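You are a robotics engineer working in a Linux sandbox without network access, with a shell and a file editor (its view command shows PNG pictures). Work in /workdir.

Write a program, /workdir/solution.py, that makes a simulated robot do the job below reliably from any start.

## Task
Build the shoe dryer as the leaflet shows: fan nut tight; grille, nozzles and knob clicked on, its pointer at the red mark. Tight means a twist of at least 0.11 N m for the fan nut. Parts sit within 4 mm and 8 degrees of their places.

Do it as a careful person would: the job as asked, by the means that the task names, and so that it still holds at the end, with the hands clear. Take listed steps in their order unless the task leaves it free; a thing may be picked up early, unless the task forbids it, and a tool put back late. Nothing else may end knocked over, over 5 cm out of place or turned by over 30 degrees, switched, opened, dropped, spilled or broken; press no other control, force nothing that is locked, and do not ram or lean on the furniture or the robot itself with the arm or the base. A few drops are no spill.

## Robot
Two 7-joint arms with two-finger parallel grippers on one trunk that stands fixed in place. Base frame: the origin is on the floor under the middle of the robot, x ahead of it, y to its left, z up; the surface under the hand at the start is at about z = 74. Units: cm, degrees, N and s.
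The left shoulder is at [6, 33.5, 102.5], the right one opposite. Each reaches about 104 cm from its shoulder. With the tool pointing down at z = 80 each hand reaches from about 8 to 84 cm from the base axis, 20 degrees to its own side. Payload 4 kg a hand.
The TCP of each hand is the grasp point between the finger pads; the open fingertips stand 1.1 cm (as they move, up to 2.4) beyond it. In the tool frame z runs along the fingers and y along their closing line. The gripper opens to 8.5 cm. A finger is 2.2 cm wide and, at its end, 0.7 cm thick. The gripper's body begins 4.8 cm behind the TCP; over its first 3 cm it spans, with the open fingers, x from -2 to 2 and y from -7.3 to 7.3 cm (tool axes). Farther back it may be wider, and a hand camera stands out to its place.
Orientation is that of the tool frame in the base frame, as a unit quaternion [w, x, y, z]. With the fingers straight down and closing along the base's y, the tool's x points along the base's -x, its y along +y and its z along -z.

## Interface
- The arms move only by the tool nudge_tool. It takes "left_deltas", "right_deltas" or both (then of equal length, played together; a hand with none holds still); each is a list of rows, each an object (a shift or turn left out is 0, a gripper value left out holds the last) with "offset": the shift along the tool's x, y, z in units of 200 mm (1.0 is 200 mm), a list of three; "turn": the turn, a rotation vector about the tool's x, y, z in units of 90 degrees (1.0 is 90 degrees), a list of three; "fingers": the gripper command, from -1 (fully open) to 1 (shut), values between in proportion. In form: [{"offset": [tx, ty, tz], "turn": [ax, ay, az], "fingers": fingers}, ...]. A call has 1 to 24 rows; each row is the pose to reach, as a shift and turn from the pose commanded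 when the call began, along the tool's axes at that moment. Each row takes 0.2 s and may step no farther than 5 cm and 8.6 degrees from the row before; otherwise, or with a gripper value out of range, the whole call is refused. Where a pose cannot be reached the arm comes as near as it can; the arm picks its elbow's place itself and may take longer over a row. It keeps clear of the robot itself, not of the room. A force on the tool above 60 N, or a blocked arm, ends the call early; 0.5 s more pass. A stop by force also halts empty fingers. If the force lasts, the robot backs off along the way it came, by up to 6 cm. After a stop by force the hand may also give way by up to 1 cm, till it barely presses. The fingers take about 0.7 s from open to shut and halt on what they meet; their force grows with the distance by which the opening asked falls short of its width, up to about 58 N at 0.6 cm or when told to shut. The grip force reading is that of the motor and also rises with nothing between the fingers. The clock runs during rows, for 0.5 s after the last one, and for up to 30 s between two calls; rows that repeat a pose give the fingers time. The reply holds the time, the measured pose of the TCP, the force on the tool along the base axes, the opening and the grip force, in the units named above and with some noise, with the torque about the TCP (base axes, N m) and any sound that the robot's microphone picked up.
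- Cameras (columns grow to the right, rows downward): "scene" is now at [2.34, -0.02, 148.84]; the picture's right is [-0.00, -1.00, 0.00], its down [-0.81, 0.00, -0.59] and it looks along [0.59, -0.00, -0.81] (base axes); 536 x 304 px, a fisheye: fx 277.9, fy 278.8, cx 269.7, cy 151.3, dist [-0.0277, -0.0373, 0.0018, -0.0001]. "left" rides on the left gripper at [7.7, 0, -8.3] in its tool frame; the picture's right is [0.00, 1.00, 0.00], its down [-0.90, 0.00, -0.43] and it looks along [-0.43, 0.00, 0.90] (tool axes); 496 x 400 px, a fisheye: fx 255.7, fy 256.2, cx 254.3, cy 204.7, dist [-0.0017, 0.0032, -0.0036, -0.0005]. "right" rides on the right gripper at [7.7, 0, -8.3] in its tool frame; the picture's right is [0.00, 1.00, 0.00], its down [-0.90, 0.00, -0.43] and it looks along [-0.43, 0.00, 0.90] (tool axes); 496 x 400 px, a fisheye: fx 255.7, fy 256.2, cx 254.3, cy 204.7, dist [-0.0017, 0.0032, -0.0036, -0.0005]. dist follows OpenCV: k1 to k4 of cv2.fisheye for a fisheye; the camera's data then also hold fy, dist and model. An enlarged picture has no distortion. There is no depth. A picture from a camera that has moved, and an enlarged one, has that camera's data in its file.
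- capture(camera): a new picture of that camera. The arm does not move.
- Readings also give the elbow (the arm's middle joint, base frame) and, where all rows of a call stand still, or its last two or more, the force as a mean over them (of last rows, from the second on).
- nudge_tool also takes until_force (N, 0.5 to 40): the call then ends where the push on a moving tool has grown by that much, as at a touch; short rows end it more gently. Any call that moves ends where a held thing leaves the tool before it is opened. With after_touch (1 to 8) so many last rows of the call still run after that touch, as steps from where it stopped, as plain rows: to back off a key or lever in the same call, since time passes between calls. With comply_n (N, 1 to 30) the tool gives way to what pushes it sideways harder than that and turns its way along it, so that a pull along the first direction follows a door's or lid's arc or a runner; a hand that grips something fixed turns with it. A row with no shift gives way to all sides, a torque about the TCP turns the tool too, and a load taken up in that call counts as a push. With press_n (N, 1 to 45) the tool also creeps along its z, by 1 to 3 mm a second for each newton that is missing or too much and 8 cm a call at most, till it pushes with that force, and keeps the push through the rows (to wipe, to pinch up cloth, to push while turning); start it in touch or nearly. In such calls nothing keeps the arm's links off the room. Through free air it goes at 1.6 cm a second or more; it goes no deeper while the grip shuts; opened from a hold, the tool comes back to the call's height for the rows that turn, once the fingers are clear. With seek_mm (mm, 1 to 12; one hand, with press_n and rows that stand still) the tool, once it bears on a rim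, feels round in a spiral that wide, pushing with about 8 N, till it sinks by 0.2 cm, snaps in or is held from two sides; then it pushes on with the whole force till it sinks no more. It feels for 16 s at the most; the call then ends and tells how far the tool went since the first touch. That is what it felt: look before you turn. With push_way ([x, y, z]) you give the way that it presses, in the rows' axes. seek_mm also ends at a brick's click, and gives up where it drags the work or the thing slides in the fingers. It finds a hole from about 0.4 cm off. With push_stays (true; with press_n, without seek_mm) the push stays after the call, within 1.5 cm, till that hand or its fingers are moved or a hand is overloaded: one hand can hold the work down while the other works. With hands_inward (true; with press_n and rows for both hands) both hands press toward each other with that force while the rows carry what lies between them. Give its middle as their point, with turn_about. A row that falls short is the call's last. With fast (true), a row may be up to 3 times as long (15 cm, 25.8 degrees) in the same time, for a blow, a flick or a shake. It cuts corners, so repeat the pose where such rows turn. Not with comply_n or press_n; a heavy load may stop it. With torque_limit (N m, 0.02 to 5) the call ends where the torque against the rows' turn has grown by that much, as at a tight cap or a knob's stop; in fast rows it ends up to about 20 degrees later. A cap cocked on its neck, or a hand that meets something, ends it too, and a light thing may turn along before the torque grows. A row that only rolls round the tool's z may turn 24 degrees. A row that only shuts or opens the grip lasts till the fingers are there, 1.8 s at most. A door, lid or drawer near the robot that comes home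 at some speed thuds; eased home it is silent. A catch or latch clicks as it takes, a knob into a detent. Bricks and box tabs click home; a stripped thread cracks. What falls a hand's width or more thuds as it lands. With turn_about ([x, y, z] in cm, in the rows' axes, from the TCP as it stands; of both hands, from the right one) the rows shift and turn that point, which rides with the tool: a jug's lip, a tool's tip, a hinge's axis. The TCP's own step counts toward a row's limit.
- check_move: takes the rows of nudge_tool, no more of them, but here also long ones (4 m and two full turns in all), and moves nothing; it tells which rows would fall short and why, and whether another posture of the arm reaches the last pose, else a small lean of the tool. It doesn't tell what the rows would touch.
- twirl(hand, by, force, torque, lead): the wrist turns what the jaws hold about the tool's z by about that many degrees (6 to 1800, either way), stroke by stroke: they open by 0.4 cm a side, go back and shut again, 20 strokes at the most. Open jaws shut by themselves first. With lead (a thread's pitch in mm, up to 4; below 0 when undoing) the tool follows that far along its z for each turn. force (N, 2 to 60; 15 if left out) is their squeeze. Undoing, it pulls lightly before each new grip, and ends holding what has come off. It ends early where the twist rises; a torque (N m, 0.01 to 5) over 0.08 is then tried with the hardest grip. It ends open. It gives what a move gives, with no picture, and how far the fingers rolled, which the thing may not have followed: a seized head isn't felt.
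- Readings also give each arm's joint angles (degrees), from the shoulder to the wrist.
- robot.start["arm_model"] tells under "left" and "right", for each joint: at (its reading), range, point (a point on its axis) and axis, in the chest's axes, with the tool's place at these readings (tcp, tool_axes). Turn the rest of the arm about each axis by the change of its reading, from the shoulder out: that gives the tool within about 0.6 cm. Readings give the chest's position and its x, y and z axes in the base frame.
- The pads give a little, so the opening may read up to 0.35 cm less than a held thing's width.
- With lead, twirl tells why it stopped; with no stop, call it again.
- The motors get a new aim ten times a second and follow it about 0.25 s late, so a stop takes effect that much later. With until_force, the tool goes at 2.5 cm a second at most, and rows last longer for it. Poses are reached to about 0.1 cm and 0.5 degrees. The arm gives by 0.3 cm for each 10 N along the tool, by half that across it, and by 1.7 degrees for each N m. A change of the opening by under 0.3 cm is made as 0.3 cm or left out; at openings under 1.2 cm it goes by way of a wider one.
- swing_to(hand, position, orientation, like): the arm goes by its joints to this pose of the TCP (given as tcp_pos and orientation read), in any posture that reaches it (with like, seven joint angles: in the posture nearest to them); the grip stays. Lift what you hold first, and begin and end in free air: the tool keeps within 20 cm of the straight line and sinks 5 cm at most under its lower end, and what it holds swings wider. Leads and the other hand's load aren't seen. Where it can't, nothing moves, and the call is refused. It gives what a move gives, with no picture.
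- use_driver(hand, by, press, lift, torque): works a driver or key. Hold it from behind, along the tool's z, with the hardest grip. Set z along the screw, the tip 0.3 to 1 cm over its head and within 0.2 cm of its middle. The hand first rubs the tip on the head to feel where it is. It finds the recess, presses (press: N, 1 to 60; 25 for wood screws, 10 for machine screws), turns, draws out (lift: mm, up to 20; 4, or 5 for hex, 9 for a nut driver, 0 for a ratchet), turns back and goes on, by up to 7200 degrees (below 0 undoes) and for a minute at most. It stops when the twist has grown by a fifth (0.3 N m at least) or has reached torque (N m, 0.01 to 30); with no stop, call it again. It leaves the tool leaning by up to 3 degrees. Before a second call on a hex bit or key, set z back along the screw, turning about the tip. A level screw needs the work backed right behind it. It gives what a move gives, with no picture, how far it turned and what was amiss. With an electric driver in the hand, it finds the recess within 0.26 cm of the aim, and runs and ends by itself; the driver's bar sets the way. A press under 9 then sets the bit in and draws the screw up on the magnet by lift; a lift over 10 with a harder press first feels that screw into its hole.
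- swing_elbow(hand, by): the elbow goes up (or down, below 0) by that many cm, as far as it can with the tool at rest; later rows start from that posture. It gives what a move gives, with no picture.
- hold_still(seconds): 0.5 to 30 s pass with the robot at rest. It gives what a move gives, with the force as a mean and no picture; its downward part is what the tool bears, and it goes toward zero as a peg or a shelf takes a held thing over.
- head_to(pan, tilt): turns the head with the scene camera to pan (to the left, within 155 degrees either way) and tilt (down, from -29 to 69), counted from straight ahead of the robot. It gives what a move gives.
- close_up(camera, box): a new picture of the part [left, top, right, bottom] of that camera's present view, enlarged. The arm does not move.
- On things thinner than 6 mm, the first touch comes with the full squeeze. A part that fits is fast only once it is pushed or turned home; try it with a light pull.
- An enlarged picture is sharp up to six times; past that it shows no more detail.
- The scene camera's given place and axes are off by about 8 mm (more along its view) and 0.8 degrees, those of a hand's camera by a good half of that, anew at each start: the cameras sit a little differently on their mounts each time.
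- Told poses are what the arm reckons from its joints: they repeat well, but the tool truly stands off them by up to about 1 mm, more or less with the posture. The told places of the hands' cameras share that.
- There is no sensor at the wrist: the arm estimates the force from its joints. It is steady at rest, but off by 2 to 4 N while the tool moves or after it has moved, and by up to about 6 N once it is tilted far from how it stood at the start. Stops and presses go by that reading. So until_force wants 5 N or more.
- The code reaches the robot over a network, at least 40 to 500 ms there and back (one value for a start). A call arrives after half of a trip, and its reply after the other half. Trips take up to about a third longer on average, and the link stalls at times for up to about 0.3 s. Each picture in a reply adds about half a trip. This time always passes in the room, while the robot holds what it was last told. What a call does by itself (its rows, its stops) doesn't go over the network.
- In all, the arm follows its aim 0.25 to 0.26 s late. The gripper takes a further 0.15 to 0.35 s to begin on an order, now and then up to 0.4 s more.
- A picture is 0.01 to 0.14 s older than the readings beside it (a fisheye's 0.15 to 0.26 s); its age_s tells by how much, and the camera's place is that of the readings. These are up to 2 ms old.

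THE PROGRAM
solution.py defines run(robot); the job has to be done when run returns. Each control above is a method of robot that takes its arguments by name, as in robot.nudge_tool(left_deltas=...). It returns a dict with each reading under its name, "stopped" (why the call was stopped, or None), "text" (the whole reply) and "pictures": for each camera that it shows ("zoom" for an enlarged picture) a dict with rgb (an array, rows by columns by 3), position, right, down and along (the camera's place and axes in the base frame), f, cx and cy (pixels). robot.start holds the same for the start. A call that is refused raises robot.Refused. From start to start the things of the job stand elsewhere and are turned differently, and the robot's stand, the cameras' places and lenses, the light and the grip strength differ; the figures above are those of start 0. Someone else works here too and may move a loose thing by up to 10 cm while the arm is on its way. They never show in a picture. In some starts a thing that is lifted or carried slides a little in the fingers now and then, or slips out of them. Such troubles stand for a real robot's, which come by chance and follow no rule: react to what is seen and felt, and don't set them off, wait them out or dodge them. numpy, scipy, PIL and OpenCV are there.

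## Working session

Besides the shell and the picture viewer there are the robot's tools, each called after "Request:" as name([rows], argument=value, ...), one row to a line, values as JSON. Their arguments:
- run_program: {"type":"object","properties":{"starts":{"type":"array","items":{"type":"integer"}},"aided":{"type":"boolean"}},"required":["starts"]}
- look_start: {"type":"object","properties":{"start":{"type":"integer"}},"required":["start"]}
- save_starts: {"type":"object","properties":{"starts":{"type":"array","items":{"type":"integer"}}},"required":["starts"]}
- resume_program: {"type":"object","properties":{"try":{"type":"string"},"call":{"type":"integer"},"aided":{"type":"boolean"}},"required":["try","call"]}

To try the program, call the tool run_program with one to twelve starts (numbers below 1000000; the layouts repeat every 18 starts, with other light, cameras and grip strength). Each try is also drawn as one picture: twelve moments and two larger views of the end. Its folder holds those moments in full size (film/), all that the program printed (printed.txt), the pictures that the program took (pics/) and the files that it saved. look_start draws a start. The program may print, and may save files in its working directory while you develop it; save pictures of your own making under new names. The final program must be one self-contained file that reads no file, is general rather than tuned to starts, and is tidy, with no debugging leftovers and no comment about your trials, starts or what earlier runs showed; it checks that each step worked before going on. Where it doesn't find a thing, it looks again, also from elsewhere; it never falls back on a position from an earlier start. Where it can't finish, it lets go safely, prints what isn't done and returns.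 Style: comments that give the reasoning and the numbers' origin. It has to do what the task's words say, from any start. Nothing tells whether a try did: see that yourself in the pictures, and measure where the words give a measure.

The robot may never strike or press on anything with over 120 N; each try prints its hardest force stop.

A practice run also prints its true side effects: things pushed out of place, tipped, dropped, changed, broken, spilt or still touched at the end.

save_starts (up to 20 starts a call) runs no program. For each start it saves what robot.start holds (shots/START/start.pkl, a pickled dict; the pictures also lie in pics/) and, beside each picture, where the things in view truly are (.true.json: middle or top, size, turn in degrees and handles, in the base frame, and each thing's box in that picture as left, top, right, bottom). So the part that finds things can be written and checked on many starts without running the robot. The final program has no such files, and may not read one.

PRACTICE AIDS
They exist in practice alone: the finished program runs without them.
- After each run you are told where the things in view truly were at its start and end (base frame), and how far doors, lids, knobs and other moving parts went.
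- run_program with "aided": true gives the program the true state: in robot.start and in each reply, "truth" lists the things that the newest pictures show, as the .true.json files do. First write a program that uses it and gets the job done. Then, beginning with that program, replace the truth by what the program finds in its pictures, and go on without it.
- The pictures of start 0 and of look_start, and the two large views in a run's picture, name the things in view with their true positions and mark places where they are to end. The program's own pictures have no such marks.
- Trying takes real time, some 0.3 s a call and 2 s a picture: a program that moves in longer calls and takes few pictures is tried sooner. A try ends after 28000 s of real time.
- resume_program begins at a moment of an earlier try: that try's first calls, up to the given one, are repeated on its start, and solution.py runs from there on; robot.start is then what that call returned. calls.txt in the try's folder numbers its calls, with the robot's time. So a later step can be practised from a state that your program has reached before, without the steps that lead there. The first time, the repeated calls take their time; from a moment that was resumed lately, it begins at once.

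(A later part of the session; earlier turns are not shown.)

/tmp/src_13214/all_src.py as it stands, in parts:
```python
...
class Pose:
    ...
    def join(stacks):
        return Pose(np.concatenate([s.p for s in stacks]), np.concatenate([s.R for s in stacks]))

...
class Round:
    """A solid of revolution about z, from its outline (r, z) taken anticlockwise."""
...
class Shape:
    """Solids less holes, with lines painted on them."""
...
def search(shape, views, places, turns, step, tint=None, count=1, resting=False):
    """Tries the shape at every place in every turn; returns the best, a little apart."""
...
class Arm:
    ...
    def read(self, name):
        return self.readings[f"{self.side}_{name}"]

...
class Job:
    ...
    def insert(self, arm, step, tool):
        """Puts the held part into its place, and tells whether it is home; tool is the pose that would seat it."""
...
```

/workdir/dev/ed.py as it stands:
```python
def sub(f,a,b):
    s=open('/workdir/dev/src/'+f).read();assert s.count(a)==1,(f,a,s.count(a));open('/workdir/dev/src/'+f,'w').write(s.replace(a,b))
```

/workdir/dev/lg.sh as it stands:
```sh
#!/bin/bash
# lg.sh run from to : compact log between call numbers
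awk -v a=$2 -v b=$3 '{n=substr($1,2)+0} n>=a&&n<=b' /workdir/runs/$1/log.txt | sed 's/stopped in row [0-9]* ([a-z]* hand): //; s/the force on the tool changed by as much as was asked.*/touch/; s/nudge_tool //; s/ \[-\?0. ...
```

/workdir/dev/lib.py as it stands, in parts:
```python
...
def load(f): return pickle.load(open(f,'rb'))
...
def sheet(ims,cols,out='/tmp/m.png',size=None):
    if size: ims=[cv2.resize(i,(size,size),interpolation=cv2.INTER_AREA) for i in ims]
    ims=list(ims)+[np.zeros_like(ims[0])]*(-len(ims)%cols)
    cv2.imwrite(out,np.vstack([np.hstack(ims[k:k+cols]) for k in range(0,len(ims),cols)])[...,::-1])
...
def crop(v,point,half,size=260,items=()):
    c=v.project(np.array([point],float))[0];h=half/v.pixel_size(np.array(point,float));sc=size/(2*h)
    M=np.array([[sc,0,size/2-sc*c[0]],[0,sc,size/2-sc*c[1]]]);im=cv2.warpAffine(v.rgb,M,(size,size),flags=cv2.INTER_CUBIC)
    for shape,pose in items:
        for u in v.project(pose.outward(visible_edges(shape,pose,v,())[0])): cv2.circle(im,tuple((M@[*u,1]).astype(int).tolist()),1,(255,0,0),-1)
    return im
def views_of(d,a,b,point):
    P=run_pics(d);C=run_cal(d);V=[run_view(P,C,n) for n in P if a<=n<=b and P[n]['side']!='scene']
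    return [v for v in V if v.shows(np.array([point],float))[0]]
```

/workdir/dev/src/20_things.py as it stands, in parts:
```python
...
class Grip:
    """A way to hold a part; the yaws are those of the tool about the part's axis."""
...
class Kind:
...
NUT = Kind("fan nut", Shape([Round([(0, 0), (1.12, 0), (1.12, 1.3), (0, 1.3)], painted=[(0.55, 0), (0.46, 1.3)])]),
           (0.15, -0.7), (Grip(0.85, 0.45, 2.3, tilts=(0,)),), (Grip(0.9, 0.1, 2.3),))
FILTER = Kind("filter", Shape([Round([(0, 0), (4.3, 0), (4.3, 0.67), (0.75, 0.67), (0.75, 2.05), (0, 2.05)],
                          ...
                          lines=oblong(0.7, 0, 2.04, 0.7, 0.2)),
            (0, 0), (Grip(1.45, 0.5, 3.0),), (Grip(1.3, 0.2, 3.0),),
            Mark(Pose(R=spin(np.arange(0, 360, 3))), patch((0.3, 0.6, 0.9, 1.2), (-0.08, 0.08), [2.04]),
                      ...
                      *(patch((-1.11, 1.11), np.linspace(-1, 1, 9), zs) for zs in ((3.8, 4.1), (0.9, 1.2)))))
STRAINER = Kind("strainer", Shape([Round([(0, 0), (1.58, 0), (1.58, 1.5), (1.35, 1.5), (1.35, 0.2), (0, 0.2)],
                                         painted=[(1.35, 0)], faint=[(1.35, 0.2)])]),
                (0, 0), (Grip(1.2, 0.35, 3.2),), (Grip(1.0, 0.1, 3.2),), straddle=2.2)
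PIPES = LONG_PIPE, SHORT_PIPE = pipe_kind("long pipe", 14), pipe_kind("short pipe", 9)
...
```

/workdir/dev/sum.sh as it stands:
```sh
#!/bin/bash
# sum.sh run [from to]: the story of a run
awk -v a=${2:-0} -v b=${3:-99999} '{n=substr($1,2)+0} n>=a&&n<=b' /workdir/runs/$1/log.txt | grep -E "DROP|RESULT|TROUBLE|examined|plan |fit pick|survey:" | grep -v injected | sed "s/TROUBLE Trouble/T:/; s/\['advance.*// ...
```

View /tmp/m.png

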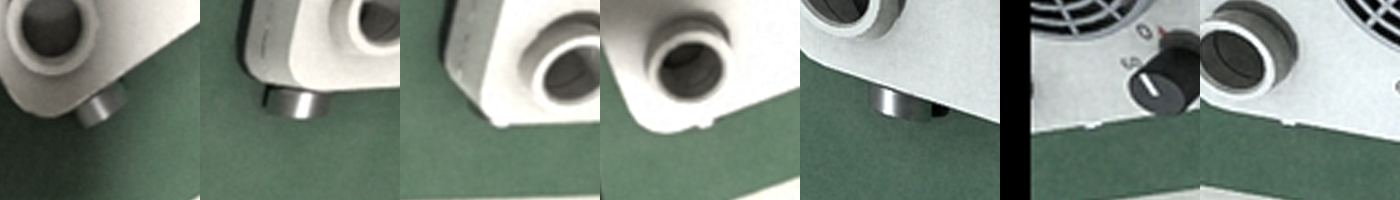

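```bash
cd /workdir; cat > dev/t_c1.py <<'E'
import sys,re;sys.path.insert(0,'/workdir/dev')
from lib import *
ims=[]
for s,a,b,pt in((1005,95,128,(40.5,-12.8,82.0)),(1002,196,240,(65.2,-36.6,75.2)),(1003,396,430,(50,6.4,85.3)),(1005,601,640,(51.2,4.2,82)),(1005,788,795,(51.2,4.2,82))):
    d=f'runs/019_start{s}';V=views_of(d,a,b,pt)[:7]
    ims+=[crop(v,pt,6,190) for v in V]+[np.zeros((190,190,3),np.uint8)]*(7-len(V))
sheet(ims,7)
E
OMP_NUM_THREADS=1 python3 dev/t_c1.py; dev/lg.sh 019_start1002 196 270 200 | grep -E "examine|survey"; grep -n "DROP strainer None" -A3 runs/019_start1003/log.txt | head; dev/sum.sh 019_start1003 500 640 150
```

```text
[223 482s]  examine knob [58.7, -2.6, 79.2] tilt 87
[229 499s]  examined [58.7, -2.6, 79.3] score 0.32 tilt 94 err[-6.64, 33.98, 4.34] truetilt 0 dyaw 171
[229 499s] survey: missing ['knob'] dryer [49.0, -1.95, 80.45] -0.0 odd []
[249 566s]  examine knob [64.5, -26.0, 76.0] tilt 0
[255 603s]  examined [65.0, -25.6, 78.0] score 0.26 tilt 97 err[-0.34, 10.99, 2.98] truetilt 0 dyaw -17
[255 603s]  examine knob [58.5, -1.5, 79.4] tilt 75
[261 617s]  examined [60.7, -2.7, 78.7] score 0.48 tilt 94 err[-4.6, 33.88, 3.74] truetilt 0 dyaw 165
[261 617s]  examine knob [58.5, -3.1, 79.8] tilt 97
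[267 660s]  examined [60.7, -2.6, 79.0] score 0.39 tilt 93 err[-4.61, 33.95, 3.96] truetilt 0 dyaw -13
[267 660s] survey: missing ['knob'] dryer [49.0, -1.96, 80.45] 0.0 odd []
294:[520 1327s] DROP strainer None HARD
295-[539 1356s]   fit refined dryer score 0.74 shown 0.41 n 1957 moved [0.1, 0.0, 0.0] [0.0, 0.0, -0.1] [49.13, 3.14, 80.4]
296-[539 1356s]  try_place
297-[542 1370s]   fit identify strainer score 0.27 shown 0.32 n 133 moved [0.05, 0.04, -0.47] [0.0, 0.0, 0.0] err[7.68, 7.58, -7.16] truetilt 90
--
474:[806 2213s] DROP strainer None HARD
475-[825 2242s]   fit refined dryer score 0.72 shown 0.41 n 1956 moved [0.12, -0.02, 0.0] [0.0, 0.0, 0.2] [49.13, 3.14, 80.4]
476-[825 2242s]  try_place
477-[827 2253s]   fit identify strainer score 0.27 shown 0.49 n 202 moved [0.03, -0.03, -0.39] [0.0, 0.0, 0.0] err[-16.93, 0.01, -0.38] truetilt 0
[509 1302s] RESULT 6 strainer ok
[513 plan left tilt 0 -0.4 from [37.7,46.9,74.9] ptilt 0 to [57.5,13.9,81.5] | strainer score 0.89 err[0.01,0.07,0.04] truetilt 0
[513 plan left tilt 0 -0.4 from [37.7,46.9,74.9] ptilt 0 to [57.5,13.9,81.5] | strainer score 0.89 err[0.0,0.06,0.02] truetilt 0
[520 1327s] DROP strainer None HARD
[554 1421s]  examined [68.0,47.1,75.7] score 0.69 tilt 86 err[0.0,0.09,-0.09] truetilt 87
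(1 false) [571 1496s]  examined [70.6,-30.2,74.8] score 0.48 tilt 108 err[13.02,-22.52,-3.77] truetilt 0
(1 false) [579 1519s] survey: missing ['strainer'] odd [('short pipe',[68.0,47.1,75.7],86,'err[0.0,0.09,-0.09] truetilt 87')]
[607 1611s]  examined [68.0,47.1,75.7] score 0.70 tilt 86 err[-0.01,0.11,-0.11] truetilt 87
[616 1640s]  examined [70.6,-30.1,75.7] score 0.46 tilt 97 err[12.96,-22.38,-2.89] truetilt 0
(1 false) [631 1710s]  examined [53.5,1.3,82.2] score 0.53 tilt 70 err[3.51,-5.11,-3.06] truetilt 90
[631 1710s] survey: missing ['strainer'] odd [('short pipe',[68.0,47.1,75.7],86,'err[-0.01,0.11,-0.11] truetilt 87')]
[634 plan left tilt 0 -0.5 from [37.8,38.1,74.9] ptilt 0 to [57.6,13.9,81.5] | strainer score 0.81 err[0.04,0.06,0.04] truetilt 0
[634 plan left tilt 0 -0.5 from [37.8,38.1,74.9] ptilt 0 to [57.6,13.9,81.5] | strainer score 0.89 err[0.03,0.06,0.02] truetilt 0
[634 1719s] T: the strainer is not as it was seen 
```

View /tmp/m.png

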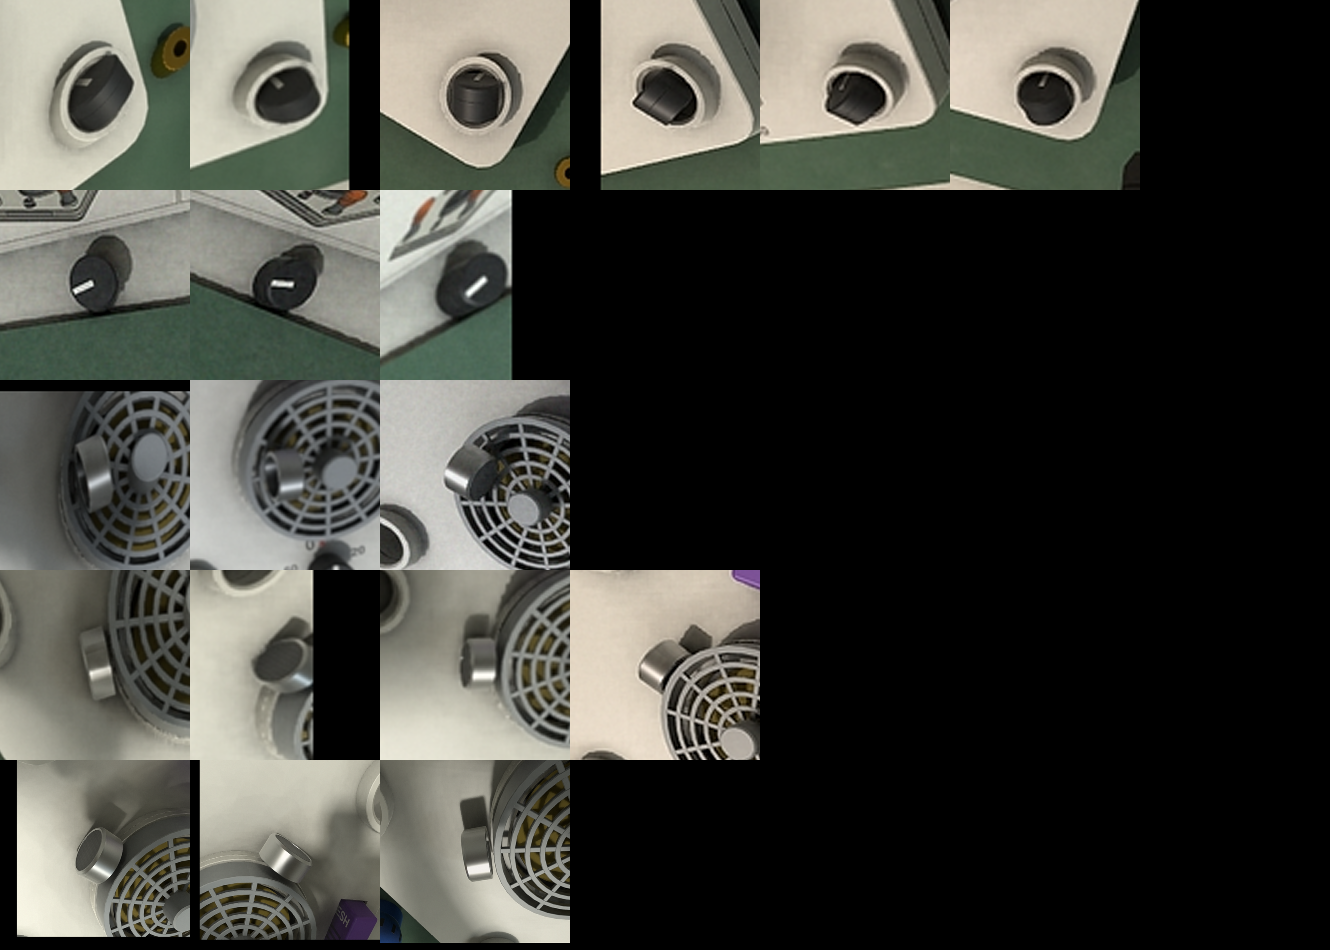

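```bash
cd /workdir; python3 - <<'E'
import pickle
st,rec=pickle.load(open('runs/019_start1003/rec.pkl','rb'));n=0;last=None
for name,kw,r in rec:
    if isinstance(r,str): continue
    n+=1
    T=[(t['centre'],t['tilt']) for t in r.get('truth') or [] if t['name']=='short air pipe' and t['centre'][1]>30]
    if T and T!=last: print(n,name,T,r['clock'])
    if T: last=T
    if 505<n<525: print('  ',n,name,r.get('left_tcp_pos'),r.get('left_contact_force'),r.get('left_grip_width'),[l for l in r['text'].split('\n') if 'heard' in l])
E
```

```text
1 nudge_tool [([68.0, 47.0, 75.8], 87)] 1.9
   506 nudge_tool [40.92, 52.06, 104.74] [1.5, 1.3, 0.6] 0.0 []
   507 nudge_tool [40.93, 52.06, 104.74] [1.5, 1.4, 0.5] 0.0 []
   508 nudge_tool [40.93, 52.06, 104.74] [1.4, 1.7, 0.7] 0.0 []
   509 close_up None None None []
   510 nudge_tool [40.93, 52.06, 104.74] [1.6, 1.7, 0.7] 4.6 []
   511 nudge_tool [40.93, 52.05, 104.74] [1.4, 0.4, -0.3] 4.6 []
   512 nudge_tool [37.84, 46.77, 85.13] [1.3, 1.3, 1.3] 4.6 []
   513 close_up None None None []
   514 nudge_tool [37.32, 46.99, 84.49] [3.0, 1.5, 0.4] 4.6 []
   515 nudge_tool [37.28, 46.96, 78.05] [1.1, 1.5, 1.3] 4.6 []
   516 nudge_tool [37.31, 46.96, 78.08] [1.3, 1.3, 1.7] 3.2 []
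   517 nudge_tool [37.34, 46.98, 80.15] [2.1, 0.2, -0.2] 3.2 []
   518 nudge_tool [48.95, 27.79, 87.62] [0.0, 2.4, 1.8] 5.15 []
   519 hold_still [48.95, 27.8, 87.62] [-0.1, 2.3, 1.8] 5.15 []
   520 capture None None None []
   521 nudge_tool [48.95, 27.79, 87.62] [0.5, 2.0, 1.3] 0.0 []
   522 nudge_tool [34.3, 18.14, 107.13] [1.1, 0.7, 0.3] 0.0 []
   523 close_up None None None []
   524 nudge_tool [34.21, 40.7, 107.13] [0.9, 0.1, 0.6] 0.0 []
```

```bash
cd /workdir; python3 - <<'E'
import pickle,glob,json
for d in sorted(glob.glob('runs/01[5-9]_*')):
    try: st,rec=pickle.load(open(d+'/rec.pkl','rb'))
    except: continue
    T=[(t['name'],t['centre'],t['tilt']) for t in st.get('truth') or [] if t.get('tilt',0)>5]
    if T: print(d,T)
for f in sorted(glob.glob('shots/*/pics/*scene*.true.json')):
    j=json.load(open(f));j=j if isinstance(j,list) else j.get('things',j)
    T=[(t['name'],t['centre'],t['tilt']) for t in j if t.get('tilt',0)>5]
    if T: print(f,T)
E
head -12 runs/019_start1003/log.txt | cut -c1-260; ls runs/019_start1003 runs/019_start1003/film | head -30; ls shots
```

```text
runs/015_start13 [('short air pipe', [67.9, 47.1, 75.8], 87)]
runs/017_start13 [('short air pipe', [67.9, 47.1, 75.8], 87)]
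runs/019_start1003 [('short air pipe', [68.0, 47.0, 75.8], 87)]
shots/13/pics/000_scene.true.json [('short air pipe', [67.9, 47.1, 75.8], 87)]
[1 2s]  swing left [-28.3, 22.1, -52.3, 86.3, 17.6, 80.3, 155.1]
[3 12s]  swing right [5.7, 18.7, -32.0, 74.6, 9.8, 89.4, 143.5]
[44 96s]   fit refined dryer score 0.74 shown 0.58 n 2759 moved [-0.01, -0.01, 0.0] [0.0, 0.0, 0.0] [49.04, 3.09, 80.4]
[44 96s]  examine short pipe [68.0, 47.1, 75.8] tilt 86
[52 145s]   fit identify short pipe score 0.65 shown 1.00 n 904 moved [-0.03, -0.06, -0.03] [0.1, 0.4, 0.5] err[-0.03, 0.08, -0.1] truetilt 87
[52 145s]   fit identify short pipe score 0.65 shown 1.00 n 904 moved [-0.03, -0.02, 0.17] [0.1, 1.7, -0.0] err[-0.03, 0.08, -0.1] truetilt 87
[52 145s]   fit identify short pipe score 0.43 shown 1.00 n 912 moved [-0.03, 0.01, -0.11] [-0.0, 0.6, 0.5] err[-0.04, 0.08, -0.11] truetilt 87
[52 145s]   fit identify short pipe score 0.43 shown 1.00 n 912 moved [-0.02, -0.03, -0.11] [0.0, 1.8, -0.1] err[-0.04, 0.08, -0.11] truetilt 87
[52 145s]  examined [68.0, 47.1, 75.7] score 0.65 tilt 86 err[-0.03, 0.08, -0.1] truetilt 87
[52 145s] survey: missing [] dryer [49.04, 3.09, 80.4] 0.01 odd [('short pipe', [68.0, 47.1, 75.7], 86, 'err[-0.03, 0.08, -0.1] truetilt 87')]
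[52 145s] MENU knob on
[52 145s] == step 2 filter
runs/019_start1003:
cal.pkl
calls.txt
film
film.png
log.txt
pics
printed.txt
rec.pkl
solution.py

runs/019_start1003/film:
00_0s.png
01_65s.png
02_145s.png
03_234s.png
04_337s.png
05_519s.png
06_832s.png
07_1057s.png
08_1308s.png
09_1562s.png
10_1946s.png
11_2304s.png
0
1
10
11
12
13
14
15
16
17
2
3
4
5
6
7
8
9
```

```bash
cd /workdir; cat dev/ed.py; cat dev/t_find.py | head -40; python3 - <<'E'
import sys;sys.path.insert(0,'dev')
from ed import sub
sub('20_things.py','''STRAINER = Kind("strainer", Shape([Round([(0, 0), (1.58, 0), (1.58, 1.5), (1.35, 1.5), (1.35, 0.2), (0, 0.2)],
                                         painted=[(1.35, 0)], faint=[(1.35, 0.2)])]),
                (0, 0), (Grip(1.2, 0.35, 3.2),), (Grip(1.0, 0.1, 3.2),), straddle=2.2)''',
'''STRAINER = Kind("strainer", Shape([Round([(0, 0), (1.44, 0), (1.58, 0.15), (1.58, 1.5), (1.35, 1.5), (1.35, 0.2), (0, 0.2)],
                                         painted=[(1.35, 0)], faint=[(1.35, 0.2)])]),
                (0, 0), (Grip(1.0, 0.5, 3.2),), (Grip(1.35, 0.55, 3.2),), straddle=2.2)''')
sub('20_things.py',"(Grip(1.45, 0.5, 3.0),), (Grip(1.3, 0.2, 3.0),)","(Grip(1.2, 0.6, 3.0),), (Grip(1.45, 0.55, 3.0),)")
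sub('20_things.py',"Grip(0.85, 0.45, 2.3, tilts=(0,))","Grip(0.8, 0.5, 2.3, tilts=(0,))")
E
```

```text
def sub(f,a,b):
    s=open('/workdir/dev/src/'+f).read();assert s.count(a)==1,(f,a,s.count(a));open('/workdir/dev/src/'+f,'w').write(s.replace(a,b))
import sys;sys.path.insert(0,'/workdir/dev')
from lib import *
NM={'fan wheel':'fan wheel','fan nut':'fan nut','dust filter':'filter','fan grille':'grille','timer knob':'knob','scent cartridge':'cartridge','lint strainer':'strainer','short air pipe':'short pipe','long air pipe':'long pipe','blue shoe nozzle':'blue nozzle','orange shoe nozzle':'orange nozzle'}
_ad=Bench.admit
def admit(self,finds,least):
    new=_ad(self,finds,least)
    for k,f in finds:
        for p in new:
            if p.pose is f.pose: p.score=f.score
    self.rej=getattr(self,'rej',[])+[(round(f.score,2),k.name) for k,f in finds if not any(Thing(k.shape,f.pose).overlaps(t) or t.overlaps(Thing(k.shape,f.pose)) for t in self.things())]
    return new
Bench.admit=admit
for s in map(int,sys.argv[1:]):
    d,V,b,T=survey_data(s);t=time.time()
    B=Bench(b,[]);D=B.find_standing(V);m=[k.name for k in B.missing()];rej=sorted(B.rej)[::-1][:3];B.admit(D+B.find_fallen(V,False),.45);B.find_bare(V)
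    o=[]
    for p in B.loose:
        c=[x for x in T if NM[x['name']]==p.kind.name]
        x=min(c,key=lambda x:length(p.middle-x['centre'])) if c else None
        e=length((p.middle-x['centre'])[:2]) if x else 0
        if e>.35 or p.score<.6 or p.pose.tilt>1: o.append(f"{p.kind.name[:5]} {p.score:.2f}"+(f"[{e:.2f}]" if e<1 else f"{p.middle.round(1)}")+(f" tilt{p.pose.tilt:.0f}" if p.pose.tilt>1 else ''))
    print(s,f'{time.time()-t:.0f}s','not standing',m,'rej',[(float(a),b) for a,b in rej],'missing',[k.name for k in B.missing()],'|',', '.join(o))
    pickle.dump((b.p,b.R,[(p.kind.name,p.pose.p,p.pose.R) for p in B.loose],B.bare),open(f'/tmp/bench{s}.pkl','wb'))
```

```bash
cd /workdir; grep -h -B6 "inserted gap [2-4]" runs/01[7-9]_*/log.txt | grep -E "inserted|until_force" | awk '/inserted/{printf "%s ",$5} END{print ""}'; grep -h "does not go in\|slid too" runs/01[6-9]_*/log.txt | cut -c1-120 | head
```

```text
3.14 3.37 3.38 3.35 3.07 3.23 3.25 3.16 3.19 3.18 3.23 3.05 3.15 3.23 3.20 3.30 3.29 3.35 3.28 3.33 3.06 3.20 3.17 3.18 3.23 3.20 3.60 3.14 3.29 3.09 3.51 3.13 3.46 3.06 3.05 3.48 3.11 3.24 3.07 3.58 3.18 3.18 3.21 3.20 3.17 3.34 3.23 3.26 3.17 3.22 3.07 3.13 3.14 3.11 3.15 3.25 3.05 3.27 3.25 3.16 3.16 3.14 3.15 3.24 3.06 3.41 3.19 3.27 3.10 3.11 3.34 3.09 3.40 3.44 
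[692 2068s] TROUBLE Trouble the strainer has slid too deep between the fingers ['advance', '_install2', 'install', 'aim'
```

```bash
cd /workdir; python3 - <<'E'
import glob,re,collections
D=collections.defaultdict(list)
for d in sorted(glob.glob('runs/01[7-9]_*')):
    try: L=open(d+'/log.txt').read().split('\n')
    except: continue
    for l in L:
        if ' plan ' in l: t=int(re.search(r'tilt (\d+)',l)[1])
        m=re.search(r'inserted gap ([2-4]\S+)',l)
        if m: D[t].append((float(m[1]),'T' if 'touch' in prev else ''))
        prev=l
for k in sorted(D): print(k,' '.join(f'{a}{b}' for a,b in sorted(D[k])))
E
```

```text
0 3.05 3.05 3.05 3.06 3.06 3.06 3.07 3.07 3.07 3.09 3.09 3.1 3.11 3.11 3.11 3.13 3.14 3.14 3.14 3.14 3.15 3.15 3.15 3.16 3.16 3.17 3.17 3.17 3.18 3.19 3.19 3.2 3.2 3.2 3.21 3.23 3.23 3.25 3.25 3.26 3.28 3.29 3.33 3.35 3.46 3.48 3.51 3.58 3.6
10 3.13 3.16 3.18 3.18 3.18 3.2 3.22 3.23 3.23 3.23 3.24 3.24 3.25 3.27 3.27 3.3 3.34 3.35 3.37 3.38 3.4 3.41 3.44
19 3.29 3.34
```

```bash
cd /workdir; grep -B4 -A3 -E "inserted gap 3\.(4[5-9]|[56])" runs/01[7-9]_*/log.txt | grep -E "see_load|until_force|inserted|inspect" | cut -c6-210 | sed 's/stopped in row \([0-9]*\).*/row \1/; s/log.txt//'
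```

```text
017_start17/-[236 669s]   fit see_load strainer score 0.88 shown 1.00 n 210 moved [-0.05, -0.03, -0.05] [0.1, 0.1, -0.0] err[-0.13, 0.04, -0.02] truetilt 0
017_start17/-[238 675s]     nudge_tool {'until_force': 9} z 84.67 F [-1.9, 1.1, 0.3] row 6
017_start17/:[238 675s]   inserted gap 3.60 xy [-0.02, 0.05] home True
017_start17/-[241 679s]   inspect proud 0.13
017_start3/-[273 659s]   fit see_load strainer score 0.83 shown 1.00 n 163 moved [-0.08, 0.08, -0.15] [-0.0, -0.0, -0.0] err[-0.18, 0.01, -0.09] truetilt 0
017_start3/-[275 663s]     nudge_tool {'until_force': 9} z 84.59 F [0.1, 2.2, -1.4] row 6
017_start3/:[275 663s]   inserted gap 3.51 xy [-0.07, 0.04] home True
017_start3/-[278 666s]   inspect proud -0.00
017_start5/-[283 716s]   fit see_load strainer score 0.90 shown 1.00 n 169 moved [-0.12, 0.07, -0.05] [0.6, 0.6, -0.0] err[-0.15, 0.02, -0.13] truetilt 0
017_start5/:[285 721s]   inserted gap 3.46 xy [-0.06, 0.09] home True
017_start5/-[288 725s]   inspect proud 0.03
017_start5/-[327 801s]   fit see_load strainer score 0.85 shown 1.00 n 207 moved [-0.08, -0.12, -0.1] [0.4, -0.2, -0.0] err[-0.09, -0.14, -0.03] truetilt 0
017_start5/-[329 806s]     nudge_tool {'until_force': 9} z 84.62 F [0.0, 0.9, -0.2] row 6
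017_start5/:[329 806s]   inserted gap 3.48 xy [-0.0, -0.09] home True
017_start5/-[332 809s]   inspect proud 0.08
017_start9/-[235 599s]   fit see_load strainer score 0.84 shown 1.00 n 203 moved [-0.08, 0.12, -0.09] [-0.1, -0.1, 0.0] err[-0.06, 0.0, -0.09] truetilt 0
017_start9/-[237 604s]     nudge_tool {'until_force': 9} z 84.66 F [-0.9, 2.9, 1.5] row 6
017_start9/:[237 604s]   inserted gap 3.58 xy [-0.04, 0.03] home True
017_start9/-[240 607s]   inspect proud 0.09
```

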